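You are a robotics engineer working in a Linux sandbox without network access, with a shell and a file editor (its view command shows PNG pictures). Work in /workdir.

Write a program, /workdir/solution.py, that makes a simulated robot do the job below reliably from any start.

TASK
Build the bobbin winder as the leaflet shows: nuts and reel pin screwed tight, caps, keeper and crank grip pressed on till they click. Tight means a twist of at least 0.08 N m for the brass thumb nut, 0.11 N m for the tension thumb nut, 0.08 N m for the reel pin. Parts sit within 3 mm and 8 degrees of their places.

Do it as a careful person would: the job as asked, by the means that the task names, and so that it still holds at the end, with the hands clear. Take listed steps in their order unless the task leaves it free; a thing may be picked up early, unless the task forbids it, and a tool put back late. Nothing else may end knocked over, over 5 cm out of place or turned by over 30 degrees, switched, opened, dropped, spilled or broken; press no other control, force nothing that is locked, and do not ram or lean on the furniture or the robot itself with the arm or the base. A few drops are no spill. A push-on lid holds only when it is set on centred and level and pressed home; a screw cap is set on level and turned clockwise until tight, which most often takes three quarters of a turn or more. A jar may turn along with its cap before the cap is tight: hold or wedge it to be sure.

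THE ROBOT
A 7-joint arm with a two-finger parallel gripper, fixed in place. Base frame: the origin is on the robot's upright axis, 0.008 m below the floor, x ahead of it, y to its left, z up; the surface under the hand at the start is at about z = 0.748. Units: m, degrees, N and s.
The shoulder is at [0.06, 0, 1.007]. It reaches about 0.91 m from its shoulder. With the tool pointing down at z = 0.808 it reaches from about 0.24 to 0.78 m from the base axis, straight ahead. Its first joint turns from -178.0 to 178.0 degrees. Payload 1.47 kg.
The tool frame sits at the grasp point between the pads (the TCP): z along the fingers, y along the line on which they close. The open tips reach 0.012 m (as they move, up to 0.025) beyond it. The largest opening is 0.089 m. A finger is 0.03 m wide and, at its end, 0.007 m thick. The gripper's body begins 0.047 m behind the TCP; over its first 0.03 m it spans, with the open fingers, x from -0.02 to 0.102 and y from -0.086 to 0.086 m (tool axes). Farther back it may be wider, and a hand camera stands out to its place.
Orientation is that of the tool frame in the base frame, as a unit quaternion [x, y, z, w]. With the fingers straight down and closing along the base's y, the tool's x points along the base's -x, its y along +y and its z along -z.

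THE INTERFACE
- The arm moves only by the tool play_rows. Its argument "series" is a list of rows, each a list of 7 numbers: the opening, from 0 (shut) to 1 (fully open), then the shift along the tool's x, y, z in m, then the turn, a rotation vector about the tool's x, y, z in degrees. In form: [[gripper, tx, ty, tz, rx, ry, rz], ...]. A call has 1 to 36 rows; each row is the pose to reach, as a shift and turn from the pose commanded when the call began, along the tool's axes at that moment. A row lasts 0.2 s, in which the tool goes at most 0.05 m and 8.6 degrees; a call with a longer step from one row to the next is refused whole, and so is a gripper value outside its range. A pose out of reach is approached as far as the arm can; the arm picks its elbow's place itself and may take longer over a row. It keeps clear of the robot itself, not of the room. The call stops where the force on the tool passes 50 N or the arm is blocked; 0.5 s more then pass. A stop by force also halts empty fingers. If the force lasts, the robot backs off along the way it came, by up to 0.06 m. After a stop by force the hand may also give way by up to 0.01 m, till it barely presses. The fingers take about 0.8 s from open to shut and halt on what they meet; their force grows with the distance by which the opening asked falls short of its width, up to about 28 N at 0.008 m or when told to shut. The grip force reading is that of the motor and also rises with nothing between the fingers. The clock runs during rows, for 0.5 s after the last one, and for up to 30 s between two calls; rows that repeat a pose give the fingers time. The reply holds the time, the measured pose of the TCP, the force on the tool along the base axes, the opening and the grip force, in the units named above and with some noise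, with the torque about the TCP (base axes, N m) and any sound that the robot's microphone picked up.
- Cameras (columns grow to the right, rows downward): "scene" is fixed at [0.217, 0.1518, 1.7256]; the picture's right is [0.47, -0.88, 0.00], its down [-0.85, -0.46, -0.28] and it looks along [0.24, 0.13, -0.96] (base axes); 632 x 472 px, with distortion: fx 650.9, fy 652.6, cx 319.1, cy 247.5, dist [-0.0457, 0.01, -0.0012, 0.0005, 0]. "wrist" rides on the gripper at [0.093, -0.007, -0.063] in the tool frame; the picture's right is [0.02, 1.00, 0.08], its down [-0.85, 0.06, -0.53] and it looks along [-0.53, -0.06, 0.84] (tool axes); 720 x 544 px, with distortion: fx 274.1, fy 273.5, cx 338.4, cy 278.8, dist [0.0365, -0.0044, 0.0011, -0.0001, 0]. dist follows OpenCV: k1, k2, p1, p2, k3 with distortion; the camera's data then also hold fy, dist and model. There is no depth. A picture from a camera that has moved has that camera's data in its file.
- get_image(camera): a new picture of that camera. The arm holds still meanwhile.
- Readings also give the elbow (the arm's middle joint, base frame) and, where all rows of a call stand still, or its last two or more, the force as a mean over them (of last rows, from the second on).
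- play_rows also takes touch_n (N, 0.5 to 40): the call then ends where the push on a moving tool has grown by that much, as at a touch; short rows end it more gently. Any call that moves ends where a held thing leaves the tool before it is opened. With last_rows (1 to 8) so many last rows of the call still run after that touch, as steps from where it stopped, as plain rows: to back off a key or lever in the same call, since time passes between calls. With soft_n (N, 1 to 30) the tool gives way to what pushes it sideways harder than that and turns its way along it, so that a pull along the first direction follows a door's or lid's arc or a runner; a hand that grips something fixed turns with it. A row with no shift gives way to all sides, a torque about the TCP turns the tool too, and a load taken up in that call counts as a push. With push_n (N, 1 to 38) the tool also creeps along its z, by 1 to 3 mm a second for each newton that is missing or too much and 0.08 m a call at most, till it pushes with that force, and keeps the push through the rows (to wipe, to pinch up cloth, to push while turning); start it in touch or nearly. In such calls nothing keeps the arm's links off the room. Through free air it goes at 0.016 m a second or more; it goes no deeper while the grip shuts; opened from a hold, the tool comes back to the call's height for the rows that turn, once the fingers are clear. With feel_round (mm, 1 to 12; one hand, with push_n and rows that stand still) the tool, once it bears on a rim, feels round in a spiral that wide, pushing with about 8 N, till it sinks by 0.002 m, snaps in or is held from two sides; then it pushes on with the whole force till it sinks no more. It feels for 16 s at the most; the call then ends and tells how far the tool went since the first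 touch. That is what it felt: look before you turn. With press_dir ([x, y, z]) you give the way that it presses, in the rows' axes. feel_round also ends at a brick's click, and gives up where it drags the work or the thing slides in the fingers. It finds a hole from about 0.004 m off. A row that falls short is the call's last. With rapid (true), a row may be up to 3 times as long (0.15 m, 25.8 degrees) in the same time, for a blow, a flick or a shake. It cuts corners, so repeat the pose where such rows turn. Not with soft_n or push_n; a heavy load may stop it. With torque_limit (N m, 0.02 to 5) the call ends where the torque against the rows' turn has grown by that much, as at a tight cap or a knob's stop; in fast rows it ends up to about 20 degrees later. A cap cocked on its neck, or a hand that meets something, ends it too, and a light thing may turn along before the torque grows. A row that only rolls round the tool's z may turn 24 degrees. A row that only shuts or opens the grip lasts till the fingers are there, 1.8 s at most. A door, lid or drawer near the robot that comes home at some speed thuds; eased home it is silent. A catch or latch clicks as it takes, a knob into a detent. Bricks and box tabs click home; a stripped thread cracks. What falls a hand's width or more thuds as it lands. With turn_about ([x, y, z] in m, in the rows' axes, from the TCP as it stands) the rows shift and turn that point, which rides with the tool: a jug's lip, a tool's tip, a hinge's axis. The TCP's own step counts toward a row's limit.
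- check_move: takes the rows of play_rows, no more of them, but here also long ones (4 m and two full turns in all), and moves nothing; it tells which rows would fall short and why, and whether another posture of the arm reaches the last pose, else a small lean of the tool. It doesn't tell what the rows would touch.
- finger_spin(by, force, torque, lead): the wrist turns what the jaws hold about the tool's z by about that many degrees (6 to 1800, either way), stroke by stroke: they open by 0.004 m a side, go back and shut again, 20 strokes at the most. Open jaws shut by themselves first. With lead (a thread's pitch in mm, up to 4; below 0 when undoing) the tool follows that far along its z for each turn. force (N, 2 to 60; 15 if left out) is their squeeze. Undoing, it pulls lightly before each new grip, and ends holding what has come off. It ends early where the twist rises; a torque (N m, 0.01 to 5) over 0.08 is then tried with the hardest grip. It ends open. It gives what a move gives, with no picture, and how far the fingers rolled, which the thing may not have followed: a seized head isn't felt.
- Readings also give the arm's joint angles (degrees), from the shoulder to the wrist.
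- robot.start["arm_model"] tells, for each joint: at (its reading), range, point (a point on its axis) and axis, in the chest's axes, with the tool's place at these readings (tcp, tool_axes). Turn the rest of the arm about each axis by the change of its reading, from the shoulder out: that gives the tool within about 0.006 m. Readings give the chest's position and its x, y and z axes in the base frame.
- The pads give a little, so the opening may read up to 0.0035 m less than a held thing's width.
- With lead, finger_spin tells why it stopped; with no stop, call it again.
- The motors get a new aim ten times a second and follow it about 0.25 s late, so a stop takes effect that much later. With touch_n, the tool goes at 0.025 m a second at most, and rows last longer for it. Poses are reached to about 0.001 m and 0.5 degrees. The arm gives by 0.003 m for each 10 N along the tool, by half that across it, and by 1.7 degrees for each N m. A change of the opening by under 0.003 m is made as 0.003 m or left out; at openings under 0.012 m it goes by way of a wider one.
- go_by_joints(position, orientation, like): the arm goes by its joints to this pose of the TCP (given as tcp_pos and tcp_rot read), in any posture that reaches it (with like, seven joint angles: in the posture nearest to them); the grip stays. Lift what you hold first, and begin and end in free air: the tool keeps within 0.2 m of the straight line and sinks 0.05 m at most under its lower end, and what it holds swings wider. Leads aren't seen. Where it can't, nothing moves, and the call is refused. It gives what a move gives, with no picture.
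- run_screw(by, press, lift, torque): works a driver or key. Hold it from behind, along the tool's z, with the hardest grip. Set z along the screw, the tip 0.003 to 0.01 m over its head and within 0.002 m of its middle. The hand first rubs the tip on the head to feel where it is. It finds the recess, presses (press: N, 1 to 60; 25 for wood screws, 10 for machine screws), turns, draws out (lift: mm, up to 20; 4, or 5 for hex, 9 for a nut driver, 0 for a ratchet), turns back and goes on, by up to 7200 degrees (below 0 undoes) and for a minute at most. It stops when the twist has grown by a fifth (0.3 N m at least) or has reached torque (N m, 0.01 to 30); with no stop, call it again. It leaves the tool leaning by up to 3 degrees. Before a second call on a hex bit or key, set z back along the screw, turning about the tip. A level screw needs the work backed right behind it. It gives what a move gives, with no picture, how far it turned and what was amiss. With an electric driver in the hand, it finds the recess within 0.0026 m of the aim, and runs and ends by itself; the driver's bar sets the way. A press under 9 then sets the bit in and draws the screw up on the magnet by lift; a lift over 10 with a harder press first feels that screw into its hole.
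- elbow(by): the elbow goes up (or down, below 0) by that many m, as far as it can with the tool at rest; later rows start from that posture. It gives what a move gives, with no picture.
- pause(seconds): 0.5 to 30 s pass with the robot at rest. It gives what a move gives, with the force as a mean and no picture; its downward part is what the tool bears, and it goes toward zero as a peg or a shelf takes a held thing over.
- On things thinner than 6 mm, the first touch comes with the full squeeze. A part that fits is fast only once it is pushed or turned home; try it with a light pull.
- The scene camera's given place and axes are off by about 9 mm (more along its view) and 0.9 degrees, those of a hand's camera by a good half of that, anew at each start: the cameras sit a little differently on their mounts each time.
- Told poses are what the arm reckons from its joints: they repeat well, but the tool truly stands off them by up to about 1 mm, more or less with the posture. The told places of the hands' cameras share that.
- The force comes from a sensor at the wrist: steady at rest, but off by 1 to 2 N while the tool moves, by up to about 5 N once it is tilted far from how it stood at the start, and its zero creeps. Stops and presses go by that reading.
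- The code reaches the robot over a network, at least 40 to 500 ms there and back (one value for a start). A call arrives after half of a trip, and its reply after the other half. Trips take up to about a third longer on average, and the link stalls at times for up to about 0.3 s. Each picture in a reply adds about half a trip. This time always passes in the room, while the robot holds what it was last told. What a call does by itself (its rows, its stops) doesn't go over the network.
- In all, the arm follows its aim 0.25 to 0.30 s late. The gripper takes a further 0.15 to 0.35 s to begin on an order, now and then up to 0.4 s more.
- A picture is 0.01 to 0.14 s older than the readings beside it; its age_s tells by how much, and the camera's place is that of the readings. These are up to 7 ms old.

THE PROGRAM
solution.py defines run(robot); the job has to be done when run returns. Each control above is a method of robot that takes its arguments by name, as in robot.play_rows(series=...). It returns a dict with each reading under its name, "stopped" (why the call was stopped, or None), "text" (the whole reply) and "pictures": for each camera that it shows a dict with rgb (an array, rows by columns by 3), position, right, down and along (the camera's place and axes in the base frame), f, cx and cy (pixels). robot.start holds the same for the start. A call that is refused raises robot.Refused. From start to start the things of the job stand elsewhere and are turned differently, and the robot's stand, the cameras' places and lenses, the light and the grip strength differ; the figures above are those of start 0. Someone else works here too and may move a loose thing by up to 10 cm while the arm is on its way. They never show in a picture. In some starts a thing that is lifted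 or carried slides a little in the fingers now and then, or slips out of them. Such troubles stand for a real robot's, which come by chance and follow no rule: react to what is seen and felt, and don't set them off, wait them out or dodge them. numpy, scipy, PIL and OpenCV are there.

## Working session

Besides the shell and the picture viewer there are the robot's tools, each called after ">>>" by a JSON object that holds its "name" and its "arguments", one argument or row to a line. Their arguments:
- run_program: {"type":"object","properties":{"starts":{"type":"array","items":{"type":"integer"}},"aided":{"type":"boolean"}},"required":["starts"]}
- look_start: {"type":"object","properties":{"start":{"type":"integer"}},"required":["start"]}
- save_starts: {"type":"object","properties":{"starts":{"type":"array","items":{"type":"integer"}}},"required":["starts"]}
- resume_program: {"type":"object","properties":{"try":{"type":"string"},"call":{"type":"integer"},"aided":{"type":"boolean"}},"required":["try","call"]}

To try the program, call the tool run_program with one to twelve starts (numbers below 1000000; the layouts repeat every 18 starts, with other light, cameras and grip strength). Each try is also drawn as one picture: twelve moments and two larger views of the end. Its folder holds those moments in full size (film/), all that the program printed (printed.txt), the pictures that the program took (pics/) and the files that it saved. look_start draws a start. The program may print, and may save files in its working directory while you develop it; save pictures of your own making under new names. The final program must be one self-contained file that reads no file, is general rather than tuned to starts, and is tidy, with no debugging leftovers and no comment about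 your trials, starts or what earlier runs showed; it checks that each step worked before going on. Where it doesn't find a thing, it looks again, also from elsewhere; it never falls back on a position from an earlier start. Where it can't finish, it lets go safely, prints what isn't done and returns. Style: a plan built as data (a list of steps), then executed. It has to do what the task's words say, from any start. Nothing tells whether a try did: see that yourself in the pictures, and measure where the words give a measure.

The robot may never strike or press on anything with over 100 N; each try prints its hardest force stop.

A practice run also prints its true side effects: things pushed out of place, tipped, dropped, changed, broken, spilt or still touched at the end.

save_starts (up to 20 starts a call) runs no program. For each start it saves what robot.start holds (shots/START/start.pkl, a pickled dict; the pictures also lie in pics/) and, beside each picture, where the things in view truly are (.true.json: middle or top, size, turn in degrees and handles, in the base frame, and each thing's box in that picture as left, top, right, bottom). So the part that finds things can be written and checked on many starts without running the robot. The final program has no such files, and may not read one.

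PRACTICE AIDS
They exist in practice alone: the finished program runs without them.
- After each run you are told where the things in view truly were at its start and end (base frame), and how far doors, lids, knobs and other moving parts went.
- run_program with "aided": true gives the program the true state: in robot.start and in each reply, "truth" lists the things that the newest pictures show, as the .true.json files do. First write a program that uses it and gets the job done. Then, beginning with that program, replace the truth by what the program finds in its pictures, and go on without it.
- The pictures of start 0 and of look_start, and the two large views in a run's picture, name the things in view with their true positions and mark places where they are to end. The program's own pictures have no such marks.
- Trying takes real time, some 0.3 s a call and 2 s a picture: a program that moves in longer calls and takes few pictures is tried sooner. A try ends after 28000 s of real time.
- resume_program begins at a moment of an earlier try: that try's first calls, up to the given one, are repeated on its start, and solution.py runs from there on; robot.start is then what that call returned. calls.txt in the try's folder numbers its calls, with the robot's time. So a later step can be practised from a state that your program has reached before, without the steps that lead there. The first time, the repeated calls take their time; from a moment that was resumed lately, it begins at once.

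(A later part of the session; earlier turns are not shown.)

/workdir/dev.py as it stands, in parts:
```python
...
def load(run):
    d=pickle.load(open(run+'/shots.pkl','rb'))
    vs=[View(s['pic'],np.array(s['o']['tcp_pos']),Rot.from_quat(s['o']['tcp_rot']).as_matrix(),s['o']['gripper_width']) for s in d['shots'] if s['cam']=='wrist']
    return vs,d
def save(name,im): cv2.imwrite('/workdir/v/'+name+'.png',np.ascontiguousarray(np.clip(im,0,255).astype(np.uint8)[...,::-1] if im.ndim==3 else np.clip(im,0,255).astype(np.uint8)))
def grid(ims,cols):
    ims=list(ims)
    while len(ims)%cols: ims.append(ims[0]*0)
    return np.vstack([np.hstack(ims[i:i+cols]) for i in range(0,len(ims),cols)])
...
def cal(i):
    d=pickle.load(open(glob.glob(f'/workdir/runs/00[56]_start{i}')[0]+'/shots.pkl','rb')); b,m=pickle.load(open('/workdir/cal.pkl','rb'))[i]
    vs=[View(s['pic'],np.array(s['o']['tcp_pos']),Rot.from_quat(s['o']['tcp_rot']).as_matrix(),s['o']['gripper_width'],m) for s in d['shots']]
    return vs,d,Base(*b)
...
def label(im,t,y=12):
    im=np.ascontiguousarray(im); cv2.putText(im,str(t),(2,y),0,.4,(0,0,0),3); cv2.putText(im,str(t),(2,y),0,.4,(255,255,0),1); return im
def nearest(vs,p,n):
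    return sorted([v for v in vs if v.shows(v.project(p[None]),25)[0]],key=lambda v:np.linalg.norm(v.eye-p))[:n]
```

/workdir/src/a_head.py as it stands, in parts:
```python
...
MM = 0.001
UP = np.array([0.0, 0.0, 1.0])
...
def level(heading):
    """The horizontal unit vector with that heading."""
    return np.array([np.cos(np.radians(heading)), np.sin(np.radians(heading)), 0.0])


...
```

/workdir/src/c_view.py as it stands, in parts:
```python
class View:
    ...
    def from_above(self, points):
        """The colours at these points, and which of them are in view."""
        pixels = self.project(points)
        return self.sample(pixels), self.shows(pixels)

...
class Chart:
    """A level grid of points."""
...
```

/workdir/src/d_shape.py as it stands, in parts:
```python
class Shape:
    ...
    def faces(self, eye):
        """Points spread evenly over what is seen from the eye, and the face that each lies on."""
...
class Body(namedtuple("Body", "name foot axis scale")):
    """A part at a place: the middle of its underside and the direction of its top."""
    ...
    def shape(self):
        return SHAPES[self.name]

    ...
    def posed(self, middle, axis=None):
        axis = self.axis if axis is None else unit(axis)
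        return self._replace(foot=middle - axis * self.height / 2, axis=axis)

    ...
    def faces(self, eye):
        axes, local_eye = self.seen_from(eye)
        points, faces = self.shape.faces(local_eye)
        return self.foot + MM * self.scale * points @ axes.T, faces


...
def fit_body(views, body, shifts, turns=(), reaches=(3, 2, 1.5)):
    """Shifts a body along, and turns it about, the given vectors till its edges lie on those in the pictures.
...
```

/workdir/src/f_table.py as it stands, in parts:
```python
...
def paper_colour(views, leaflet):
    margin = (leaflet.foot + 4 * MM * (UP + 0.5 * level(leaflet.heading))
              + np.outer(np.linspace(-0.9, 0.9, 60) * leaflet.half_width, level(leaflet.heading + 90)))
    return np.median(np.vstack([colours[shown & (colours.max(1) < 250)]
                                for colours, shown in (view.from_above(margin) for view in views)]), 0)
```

View /workdir/start0/pics/000_scene.png

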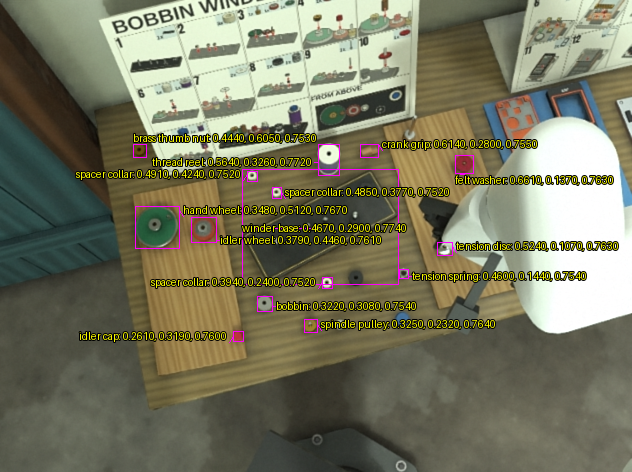

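```bash
cd /workdir && cat x_collect.py && cat x_run.py && ls v | head -80 && python3 -c "
import pickle
d=pickle.load(open('runs/005_start3/shots.pkl','rb'))
for k,v in d['truth'].items(): print(k,v)
"
```

```text
import pickle
def run(robot):
    np.set_printoptions(precision=2,suppress=True,linewidth=200)
    ch=Chain(robot.start); st={'o':robot.start,'g':1.0}; shots=[]; T={}; seen=set()
    def note(o):
        for t in o['truth']:
            k=(t['name'],tuple(t['centre']))
            if k not in seen: seen.add(k); T.setdefault(t['name'],[]).append(t)
    def pose(): return np.array(st['o']['tcp_pos']),Rot.from_quat(st['o']['tcp_rot']).as_matrix()
    def gj(p,h,pt=0):
        for k in range(10):
            for dh in (0,-20,20):
                R=facing(h+dh,pt); q,m=ch.inverse(p,R)
                if m[0]>5: break
            else:
                p=p+unit(p*[1,1,0])*.02*(-1 if np.hypot(*p[:2])>.5 else 1); continue
            break
        try: st['o']=robot.go_by_joints(position=list(map(float,p)),orientation=list(map(float,Rot.from_matrix(R).as_quat())),like=list(map(float,q[0])))
        except robot.Refused as e: print('refused',e,m)
    def shot(c='wrist'):
        o=robot.get_image(camera=c); note(o)
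        shots.append(dict(pic=o['pictures'][c],cam=c,truth=o['truth'],o={k:v for k,v in st['o'].items() if k not in('pictures','truth')}))
    note(robot.start)
    a,b=[np.array(t['centre']) for t in T['tension disc']][:2]; H=bearing(b-a)+90
    if abs(wrap(H))>90: H=wrap(H+180)
    b=np.array(T['winder base'][0]['centre']); b[2]=T['winder base'][0]['foot_top_z'][0]
    u,v=level(H),level(H+90); be=bearing(b)
    shot()
    gj(np.array([.38,0,1.05]),-20); shot()
    for h,pt,du,z in [(-20,0,-.04,.22),(-75,0,-.02,.16),(-170,0,-.07,.17),(75,0,-.02,.16),(20,25,-.03,.13),(20,-20,-.01,.18)]:
        gj(b+du*level(be)+z*UP,be+h,pt); shot()
    for du,dv in [(-.12,.27),(-.12,.09),(-.12,-.09),(-.12,-.27),(.02,-.27),(.12,-.29),(.06,-.09),(.06,.09),(.02,.27),(.13,.30)]:
        gj(b+du*u+dv*v+.17*UP,H+(15 if dv<0 else -15)); shot()
    gj(b-.03*u+.25*v+.10*UP,H-20); shot()
    for g in (.5,.15):
        st['o']=robot.play_rows(series=[[g,0,0,0,0,0,0]]*3); shot()
    pickle.dump(dict(shots=shots,truth=T,H=H),open('shots.pkl','wb'))

import pickle
def run(robot):
    np.set_printoptions(precision=1,suppress=True,linewidth=200)
    ch=Chain(robot.start)
    p=np.array([.31,.40,.748+.08]); R=facing(0); q,m=ch.inverse(p,R)
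    gj=lambda p:robot.go_by_joints(position=list(map(float,p)),orientation=list(map(float,Rot.from_matrix(R).as_quat())),like=list(map(float,q[0])))
    gj(p+.1*UP); o=gj(p)
    def rep(t,o,txt=False):
        print(t,(np.array(o['tcp_pos'])-p)*1000,Rot.from_matrix(R.T@Rot.from_quat(o['tcp_rot']).as_matrix()).as_rotvec(degrees=True),o['ft_force'],o['stopped'] or '', [l for l in o['text'].split('\n') if l.split(':')[0] not in robot.start and 'joints allow' not in l] if txt else '')
    def mv(d,n=1,hold=0,g=.2,**k):
        d=R.T@np.array(d)*1e-3
        return robot.play_rows(series=[[g,*map(float,d*min(i/n,1)),0,0,0] for i in range(1,n+1+hold)],**k)
    rep('gj',o)
    for i in range(2): rep('pause',robot.pause(seconds=1))
    for i in range(4): rep('+.2x',mv([.2,0,0]))
    for i in range(4): rep('-.2x',mv([-.2,0,0]))
    for i in range(3): rep('+.3y',mv([0,.3,0]))
    for i in range(3): rep('-.3y',mv([0,-.3,0]))
    rep('down',mv([0,0,-30],2))
    for i in range(2): rep('pause',robot.pause(seconds=1))
    for i in range(3): rep('-3z',mv([0,0,-3]))
    rep('touch',mv([0,0,-20],20,touch_n=3),1)
    rep('hold',mv([0,0,0],3),1)
    rep('up5',mv([0,0,5],1,2))
    rep('touch fast',mv([0,0,-20],4,touch_n=3),1)
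    rep('up5',mv([0,0,5],1,2))
    rep('push',mv([0,0,0],10,push_n=10),1)
    rep('hold',mv([0,0,0],3),1)
    rep('up5',mv([0,0,5],1,2))
    rep('feel',mv([0,0,0],3,push_n=10,feel_round=2),1)
    rep('up5',mv([0,0,5],1,2))
    rep('up50',mv([0,0,50],2,2))
a.png
b.png
c.png
s0.png
sc0.png
sc1.png
sc2.png
winder base [{'name': 'winder base', 'centre': [0.552, 0.218, 0.762], 'size': [0.225, 0.086, 0.052], 'yaw': -42.0, 'tilt': 0, 'foot_top_z': [0.736, 0.789]}]
spacer collar [{'name': 'spacer collar', 'centre': [0.45, 0.123, 0.74], 'size': [0.014, 0.014, 0.008], 'yaw': 72.0, 'tilt': 0, 'foot_top_z': [0.736, 0.745]}, {'name': 'spacer collar', 'centre': [0.626, 0.313, 0.74], 'size': [0.014, 0.014, 0.008], 'yaw': -136.0, 'tilt': 0, 'foot_top_z': [0.736, 0.745]}, {'name': 'spacer collar', 'centre': [0.328, 0.282, 0.746], 'size': [0.014, 0.014, 0.008], 'yaw': 148.0, 'tilt': 0, 'foot_top_z': [0.742, 0.75]}]
hand wheel [{'name': 'hand wheel', 'centre': [0.406, 0.433, 0.755], 'size': [0.065, 0.065, 0.027], 'yaw': -83.0, 'tilt': 0, 'foot_top_z': [0.742, 0.769]}]
idler wheel [{'name': 'idler wheel', 'centre': [0.286, 0.255, 0.749], 'size': [0.037, 0.037, 0.014], 'yaw': -73.0, 'tilt': 0, 'foot_top_z': [0.742, 0.756]}]
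spindle pulley [{'name': 'spindle pulley', 'centre': [0.391, 0.19, 0.753], 'size': [0.018, 0.018, 0.033], 'yaw': -11.0, 'tilt': 0, 'foot_top_z': [0.736, 0.769]}]
bobbin [{'name': 'bobbin', 'centre': [0.452, 0.19, 0.742], 'size': [0.021, 0.021, 0.012], 'yaw': 3.0, 'tilt': 0, 'foot_top_z': [0.736, 0.748]}]
tension disc [{'name': 'tension disc', 'centre': [0.62, 0.05, 0.751], 'size': [0.025, 0.025, 0.003], 'yaw': -37.0, 'tilt': 0, 'foot_top_z': [0.75, 0.753]}, {'name': 'tension disc', 'centre': [0.67, 0.001, 0.751], 'size': [0.025, 0.025, 0.003], 'yaw': 125.0, 'tilt': 0, 'foot_top_z': [0.75, 0.753]}]
tension spring [{'name': 'tension spring', 'centre': [0.713, -0.047, 0.743], 'size': [0.013, 0.013, 0.012], 'yaw': -49.0, 'tilt': 0, 'foot_top_z': [0.736, 0.749]}]
felt washer [{'name': 'felt washer', 'centre': [0.752, 0.087, 0.752], 'size': [0.029, 0.029, 0.004], 'yaw': -56.0, 'tilt': 0, 'foot_top_z': [0.75, 0.754]}]
thread reel [{'name': 'thread reel', 'centre': [0.684, 0.241, 0.76], 'size': [0.033, 0.033, 0.048], 'yaw': 146.0, 'tilt': 0, 'foot_top_z': [0.736, 0.784]}]
brass thumb nut [{'name': 'brass thumb nut', 'centre': [0.574, 0.329, 0.742], 'size': [0.018, 0.018, 0.011], 'yaw': 72.0, 'tilt': 0, 'foot_top_z': [0.736, 0.748]}]
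crank grip [{'name': 'crank grip', 'centre': [0.498, 0.101, 0.744], 'size': [0.014, 0.014, 0.027], 'yaw': 11.0, 'tilt': 90, 'foot_top_z': [0.736, 0.751]}]
idler cap [{'name': 'idler cap', 'centre': [0.444, 0.345, 0.748], 'size': [0.014, 0.014, 0.012], 'yaw': 3.0, 'tilt': 0, 'foot_top_z': [0.742, 0.754]}]
```

```bash
cd /workdir && cat > t9.py <<'EOF'
from dev import *
L=pickle.load(open('leaf.pkl','rb'))
ims=[]
for i in map(int,sys.argv[1:]):
    vs,d,b=cal(i); lf=Stand(*L[i]); vs=vs[1:18]
    paper=paper_colour(vs,lf)
    mid=lf.foot-.13*level(lf.heading)-.1*level(lf.heading+90)+8*MM*UP
    ch=Chart(mid,lf.heading+180,(.29,.5),1*MM)
    best=np.full(ch.shape,9.); im=np.zeros(ch.shape+(3,))
    for v in vs:
        c,s=v.from_above(ch.points); dd=ch.points-v.eye; cost=np.where(s,np.linalg.norm(dd,axis=2)**2/-dd[...,2],9)
        m=cost<best; best[m]=cost[m]; im[m]=c[m]
    ims.append(label(np.clip(im/paper*paper.mean(),0,255).astype(np.uint8),i))
save('a',grid(ims,2 if len(ims)>2 else 1))
EOF
python3 t9.py 0 2 7 13
```

```text
(no output)
```

View /workdir/v/a.png

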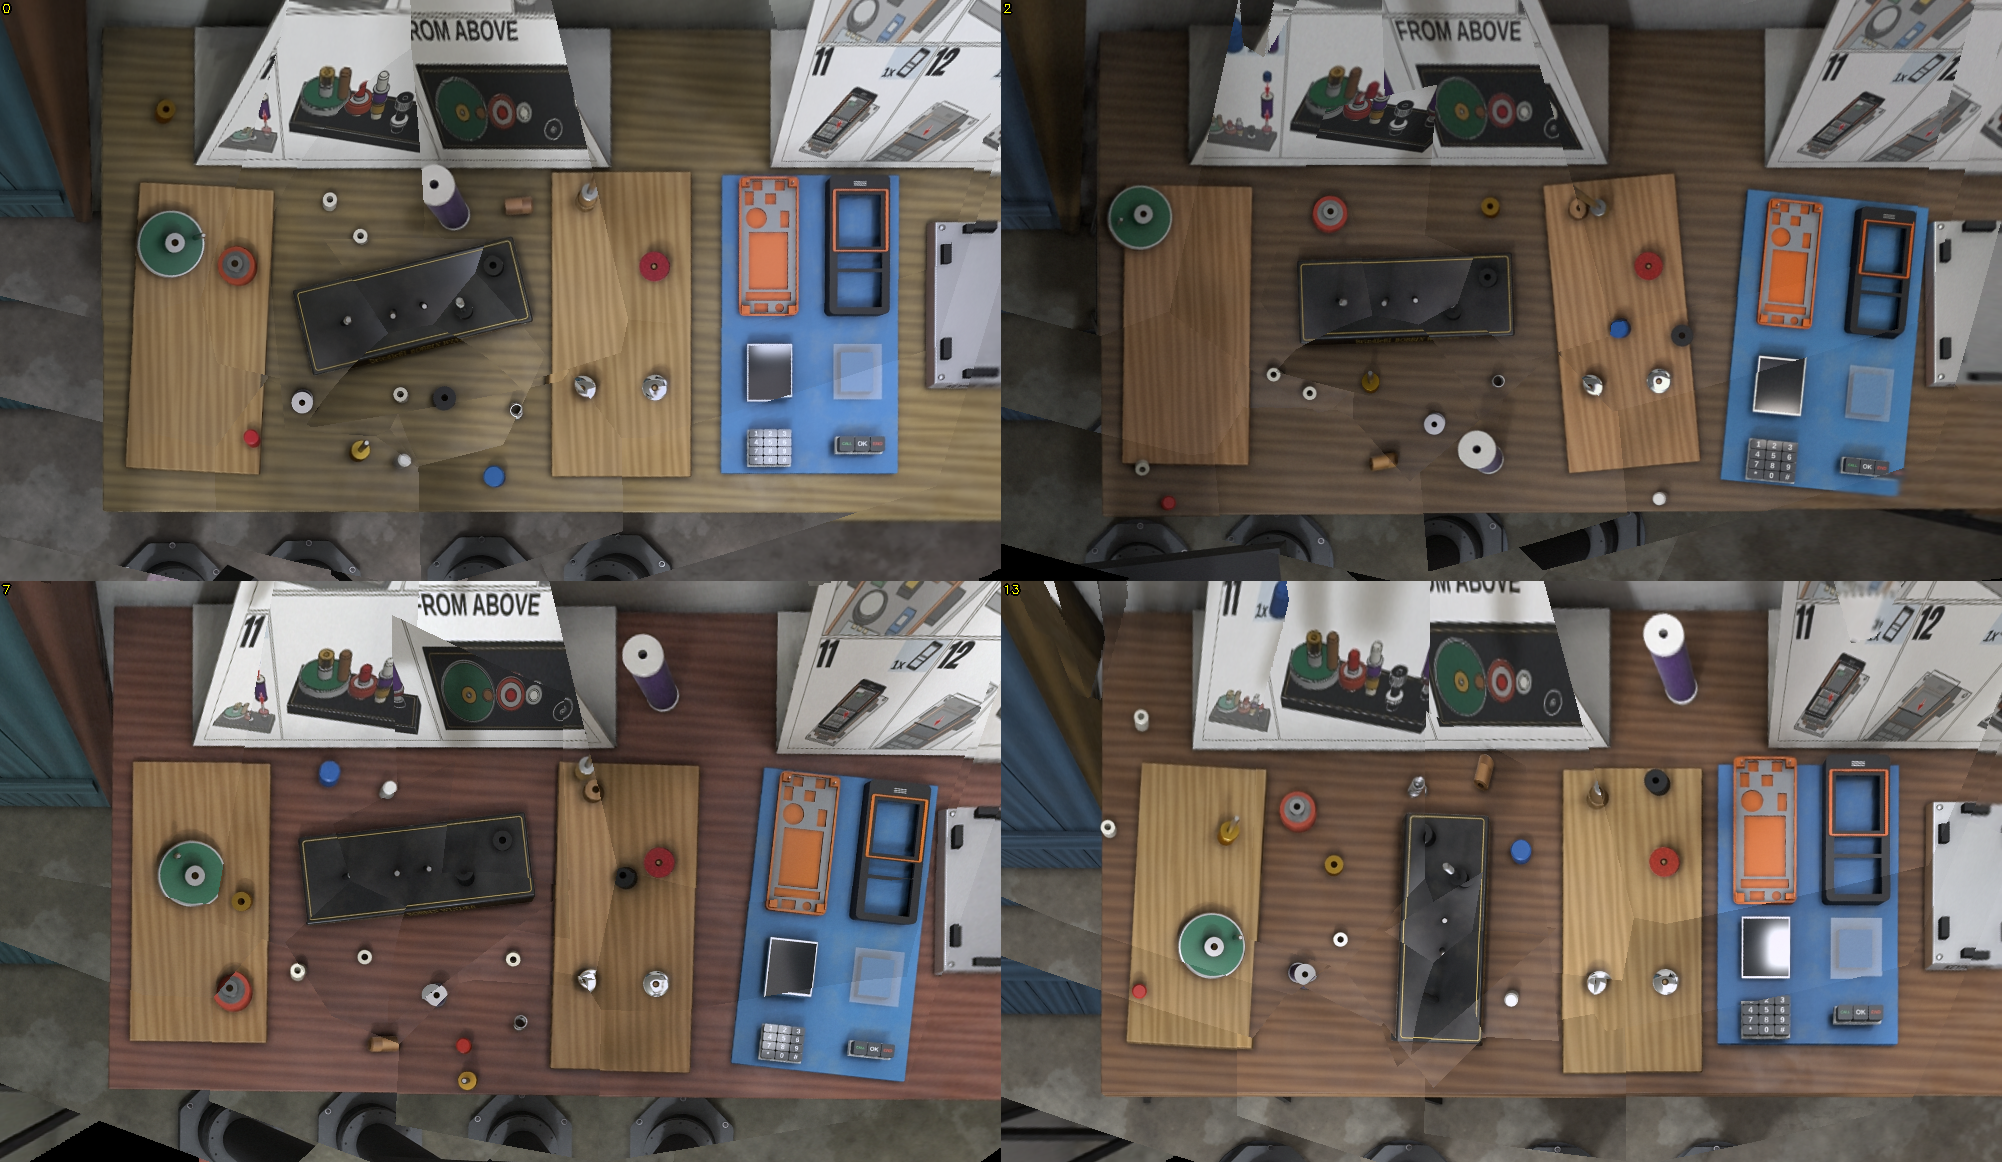

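```bash
cd /workdir && cat >> dev.py <<'EOF'
def truth_bodies(d,b):
    out=[]
    for name,ts in d['truth'].items():
        if name not in SHAPES: continue
        for t in ts:
            c=np.array(t['centre']); c[2]+=b.table-d['truth']['winder base'][0]['foot_top_z'][0]
            if any(o.name==name and np.linalg.norm((o.middle-c)[:2])<.006 for o,_ in out): continue
            B=Body(name,c,UP,b.scale)
            B=B._replace(foot=c-UP*t['size'][2]/2) if name=='hand wheel' else B.posed(c)
            out.append((B,t))
    return out
EOF
cat > t10.py <<'EOF'
from dev import *
L=pickle.load(open('leaf.pkl','rb'))
S={}
for i in range(18):
    vs,d,b=cal(i); lf=Stand(*L[i]); vs=vs[1:18]
    paper=paper_colour(vs,lf); wb=paper/paper.mean()
    for B,t in truth_bodies(d,b):
        nv=nearest(vs,B.middle,4)
        if B.name=='crank grip':
            for v in nv:
                c=v.from_above(B.middle+np.random.randn(30,3)*.002)[0]/wb; S.setdefault((B.name,'wood'),[]).append((i,c))
        if t['tilt']>3: continue
        B=fit_body(nv,B,np.eye(3)*MM)
        for v in nv:
            p,f=B.faces(v.eye); c,s=v.from_above(p); c=c/wb
            fin=np.array(B.shape.finishes)[f]
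            for k in set(fin): S.setdefault((B.name,k),[]).append((i,c[s&(fin==k)]))
    v=vs[8]
    print(i,'paper',paper,'median',[int(np.median(v.rgb)) for v in vs[7:17:3]],'mean',[int(np.mean(v.rgb)) for v in vs[7:17:3]])
def hsv(c):
    h=cv2.cvtColor(c[None].astype(np.float32),cv2.COLOR_RGB2HSV)[0]; h[:,0]=(h[:,0]+50)%360-50; return h
for k in sorted(S,key=lambda k:k[::-1]):
    h=hsv(np.vstack([c for _,c in S[k]]))
    q=np.percentile(h,[5,25,50,75,95],axis=0)
    print('%-16s %-7s'%k,'H',q[:,0].round(),'S',q[:,1],'V',q[:,2].round())
EOF
python3 t10.py
```

```text
0 paper [172.42 166.72 165.5 ] median [73, 93, 87, 64] mean [75, 100, 94, 70]
1 paper [127.6  134.33 126.65] median [61, 71, 69, 63] mean [62, 76, 74, 68]
2 paper [148.1  139.33 143.  ] median [50, 72, 68, 48] mean [52, 80, 77, 58]
3 paper [167.92 168.29 147.94] median [61, 79, 82, 57] mean [63, 83, 90, 65]
4 paper [158.61 167.37 142.25] median [63, 69, 74, 62] mean [67, 79, 86, 70]
5 paper [146.86 153.41 144.64] median [68, 77, 88, 65] mean [71, 85, 93, 72]
6 paper [178.12 174.75 155.33] median [88, 96, 94, 73] mean [88, 101, 100, 78]
7 paper [204.97 204.25 179.47] median [71, 83, 80, 73] mean [74, 91, 102, 89]
8 paper [139.54 142.13 132.66] median [47, 73, 70, 52] mean [48, 76, 77, 56]
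9 paper [182.94 164.19 163.48] median [83, 99, 94, 79] mean [85, 107, 105, 83]
10 paper [155.98 139.01 128.13] median [52, 79, 67, 54] mean [58, 86, 78, 61]
11 paper [148.47 151.31 134.09] median [66, 74, 63, 65] mean [66, 78, 71, 69]
12 paper [149.57 165.38 161.12] median [70, 84, 81, 69] mean [68, 90, 88, 70]
13 paper [194.02 194.22 177.77] median [80, 96, 97, 80] mean [85, 99, 108, 91]
14 paper [172.44 162.86 159.03] median [68, 88, 77, 56] mean [72, 97, 90, 68]
15 paper [161.75 154.56 143.43] median [66, 71, 95, 67] mean [71, 81, 102, 75]
16 paper [176.14 175.19 157.4 ] median [64, 88, 73, 61] mean [65, 89, 83, 68]
17 paper [172.5  173.75 155.75] median [65, 87, 88, 57] mean [67, 92, 94, 63]
tension thumb nut black   H [  6.  39. 190. 233. 260.] S [0.04 0.07 0.1  0.23 0.36] V [20. 32. 39. 44. 54.]
bobbin           bore    H [  7.  30.  43. 103. 250.] S [0.01 0.04 0.12 0.37 0.61] V [ 16.  25.  38.  74. 123.]
brass thumb nut  bore    H [17. 27. 34. 40. 45.] S [0.74 0.88 0.98 1.   1.  ] V [ 18.  26.  36.  60. 101.]
hand wheel       bore    H [ 16.  28.  39.  66. 176.] S [0.02 0.07 0.12 0.37 0.59] V [14. 31. 38. 55. 73.]
idler wheel      bore    H [ 15.  31.  38.  56. 137.] S [0.03 0.1  0.26 0.52 0.73] V [ 9. 18. 31. 47. 80.]
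spacer collar    bore    H [34. 42. 49. 56. 71.] S [0.05 0.09 0.15 0.22 0.34] V [ 30.  45.  67.  99. 143.]
tension spring   bore    H [-13.  28.  50. 215. 265.] S [0.01 0.03 0.05 0.09 0.23] V [ 28.  62.  85. 110. 173.]
tension thumb nut bore    H [-34.  -3.  96. 253. 296.] S [0.03 0.13 0.15 0.23 0.41] V [ 6.  7.  9. 16. 26.]
thread reel      bore    H [-36.  24. 105. 264. 292.] S [0.01 0.03 0.08 0.24 0.48] V [  8.  27.  53.  93. 141.]
brass thumb nut  brass   H [30. 35. 40. 43. 46.] S [0.49 0.65 0.72 0.79 0.96] V [ 45.  68.  98. 141. 208.]
spindle pulley   brass   H [31. 36. 41. 44. 47.] S [0.56 0.67 0.74 0.83 0.98] V [ 44.  66.  98. 139. 209.]
felt washer      chrome  H [-0.  9. 16. 23. 31.] S [0.32 0.4  0.49 0.63 0.8 ] V [ 57.  91. 108. 134. 162.]
hand wheel       chrome  H [ 28.  32.  35. 138. 157.] S [0.09 0.28 0.43 0.51 0.6 ] V [ 34.  51.  63.  81. 106.]
spindle pulley   chrome  H [29. 35. 39. 42. 46.] S [0.2  0.44 0.59 0.72 0.88] V [ 52.  65.  76.  95. 130.]
tension disc     chrome  H [ 9. 29. 33. 37. 45.] S [0.04 0.14 0.25 0.33 0.42] V [ 61.  86. 108. 135. 171.]
hand wheel       green   H [145. 151. 154. 157. 161.] S [0.21 0.37 0.44 0.5  0.57] V [ 48.  61.  74.  88. 111.]
idler wheel      orange  H [ 5.  9. 11. 13. 18.] S [0.42 0.59 0.65 0.7  0.78] V [ 49.  81. 105. 126. 155.]
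bobbin           purple  H [-20. 260. 268. 278. 297.] S [0.06 0.15 0.24 0.34 0.49] V [ 23.  39.  60.  78. 103.]
thread reel      purple  H [-19. 263. 268. 277. 295.] S [0.1  0.2  0.32 0.41 0.5 ] V [ 38.  55.  71.  91. 123.]
felt washer      red     H [-8. -4. -0.  5. 13.] S [0.38 0.57 0.62 0.66 0.73] V [ 91. 121. 137. 152. 179.]
idler cap        red     H [-4.  1.  4.  9. 17.] S [0.53 0.64 0.7  0.78 0.91] V [ 52.  80. 112. 146. 189.]
bobbin           steel   H [-10. 108. 218. 239. 276.] S [0.01 0.03 0.05 0.07 0.14] V [ 71. 107. 148. 196. 256.]
hand wheel       steel   H [ 26.  79. 150. 185. 227.] S [0.02 0.04 0.08 0.13 0.26] V [ 58.  79.  99. 126. 179.]
idler wheel      steel   H [-15.  13. 185. 221. 261.] S [0.01 0.02 0.04 0.08 0.31] V [ 61.  85. 106. 141. 218.]
spindle pulley   steel   H [  4.  29.  36.  48. 252.] S [0.02 0.04 0.13 0.27 0.52] V [ 57.  76.  96. 134. 200.]
tension disc     steel   H [ 11.  37.  82. 217. 259.] S [0.01 0.02 0.04 0.08 0.19] V [ 82. 112. 145. 175. 257.]
tension spring   steel   H [-17.  22.  32.  45. 273.] S [0.02 0.04 0.08 0.16 0.31] V [ 54.  77.  97. 122. 170.]
bobbin keeper    white   H [  2.  29.  44. 214. 256.] S [0.01 0.02 0.04 0.09 0.21] V [ 66. 101. 144. 188. 234.]
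spacer collar    white   H [28. 37. 43. 51. 80.] S [0.02 0.05 0.08 0.15 0.3 ] V [ 59. 100. 147. 182. 220.]
thread reel      white   H [ -9.  34.  58. 210. 268.] S [0.01 0.02 0.03 0.05 0.1 ] V [ 95. 169. 194. 223. 249.]
crank grip       wood    H [24. 27. 29. 31. 33.] S [0.38 0.46 0.49 0.54 0.61] V [ 67.  90. 111. 138. 163.]
```

```bash
cd /workdir && cat > t11.py <<'EOF'
from dev import *
L=pickle.load(open('leaf.pkl','rb'))
ims=[]
for i in range(18):
    vs,d,b=cal(i); lf=Stand(*L[i]); vs=vs[0:18]
    def sheet(lean,d0,top=.2):
        up=np.cos(lean)*UP+np.sin(lean)*level(lf.heading)
        return lf.foot+d0*level(lf.heading)+np.arange(top,0,-.002)[:,None,None]*up+np.arange(.24,-.24,-.002)[None,:,None]*level(lf.heading+90)
    def cost(lean,d0):
        P=sheet(lean,d0)[:,30:-30]; ls=[]
        for v in vs[::2]:
            c,s=v.from_above(P); g=np.log(c.mean(2)+10); ls.append(np.ma.masked_array(g-cv2.blur(g,(15,15)),~s))
        return np.ma.stack(ls).std(0).mean()
    r=min((cost(l,d0),l,d0) for l in np.arange(.1,.5,.02) for d0 in (-.002,0,.002,.004))
    print(i,np.round(r,3),round(lf.half_width,3),[ (k,t[0]['size'],np.array(t[0]['foot_top_z'])-b.table) for k,t in d['truth'].items() if 'leaf' in k])
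    if i in (0,4,9,13):
        P=sheet(r[1],r[2],.36); ls=[v.from_above(P) for v in vs]
        ims.append(sum(c*s[...,None] for c,s in ls)/np.maximum(1,sum(s*1 for c,s in ls))[...,None])
save('a',cv2.resize(grid(ims,2),None,fx=2,fy=2))
EOF
python3 t11.py; grep -i -h leaf runs/00*/*.txt | head -5
```

```text
0 [ 0.07  0.32 -0.  ] 0.207 []
1 [ 0.08  0.32 -0.  ] 0.2 []
2 [ 0.07  0.32 -0.  ] 0.208 []
3 [ 0.06  0.32 -0.  ] 0.199 []
4 [ 0.07  0.32 -0.  ] 0.197 []
5 [ 0.06  0.32 -0.  ] 0.202 []
6 [ 0.05  0.32 -0.  ] 0.199 []
7 [ 0.09  0.3  -0.  ] 0.211 []
8 [ 0.06  0.32 -0.  ] 0.211 []
9 [ 0.09  0.3  -0.  ] 0.212 []
10 [ 0.07  0.32 -0.  ] 0.199 []
11 [ 0.06  0.32 -0.  ] 0.2 []
12 [ 0.07  0.32 -0.  ] 0.207 []
13 [ 0.08  0.32 -0.  ] 0.208 []
14 [ 0.08  0.3  -0.  ] 0.205 []
15 [ 0.06  0.32 -0.  ] 0.211 []
16 [ 0.05  0.32 -0.  ] 0.208 []
17 [ 0.07  0.3  -0.  ] 0.205 []
```

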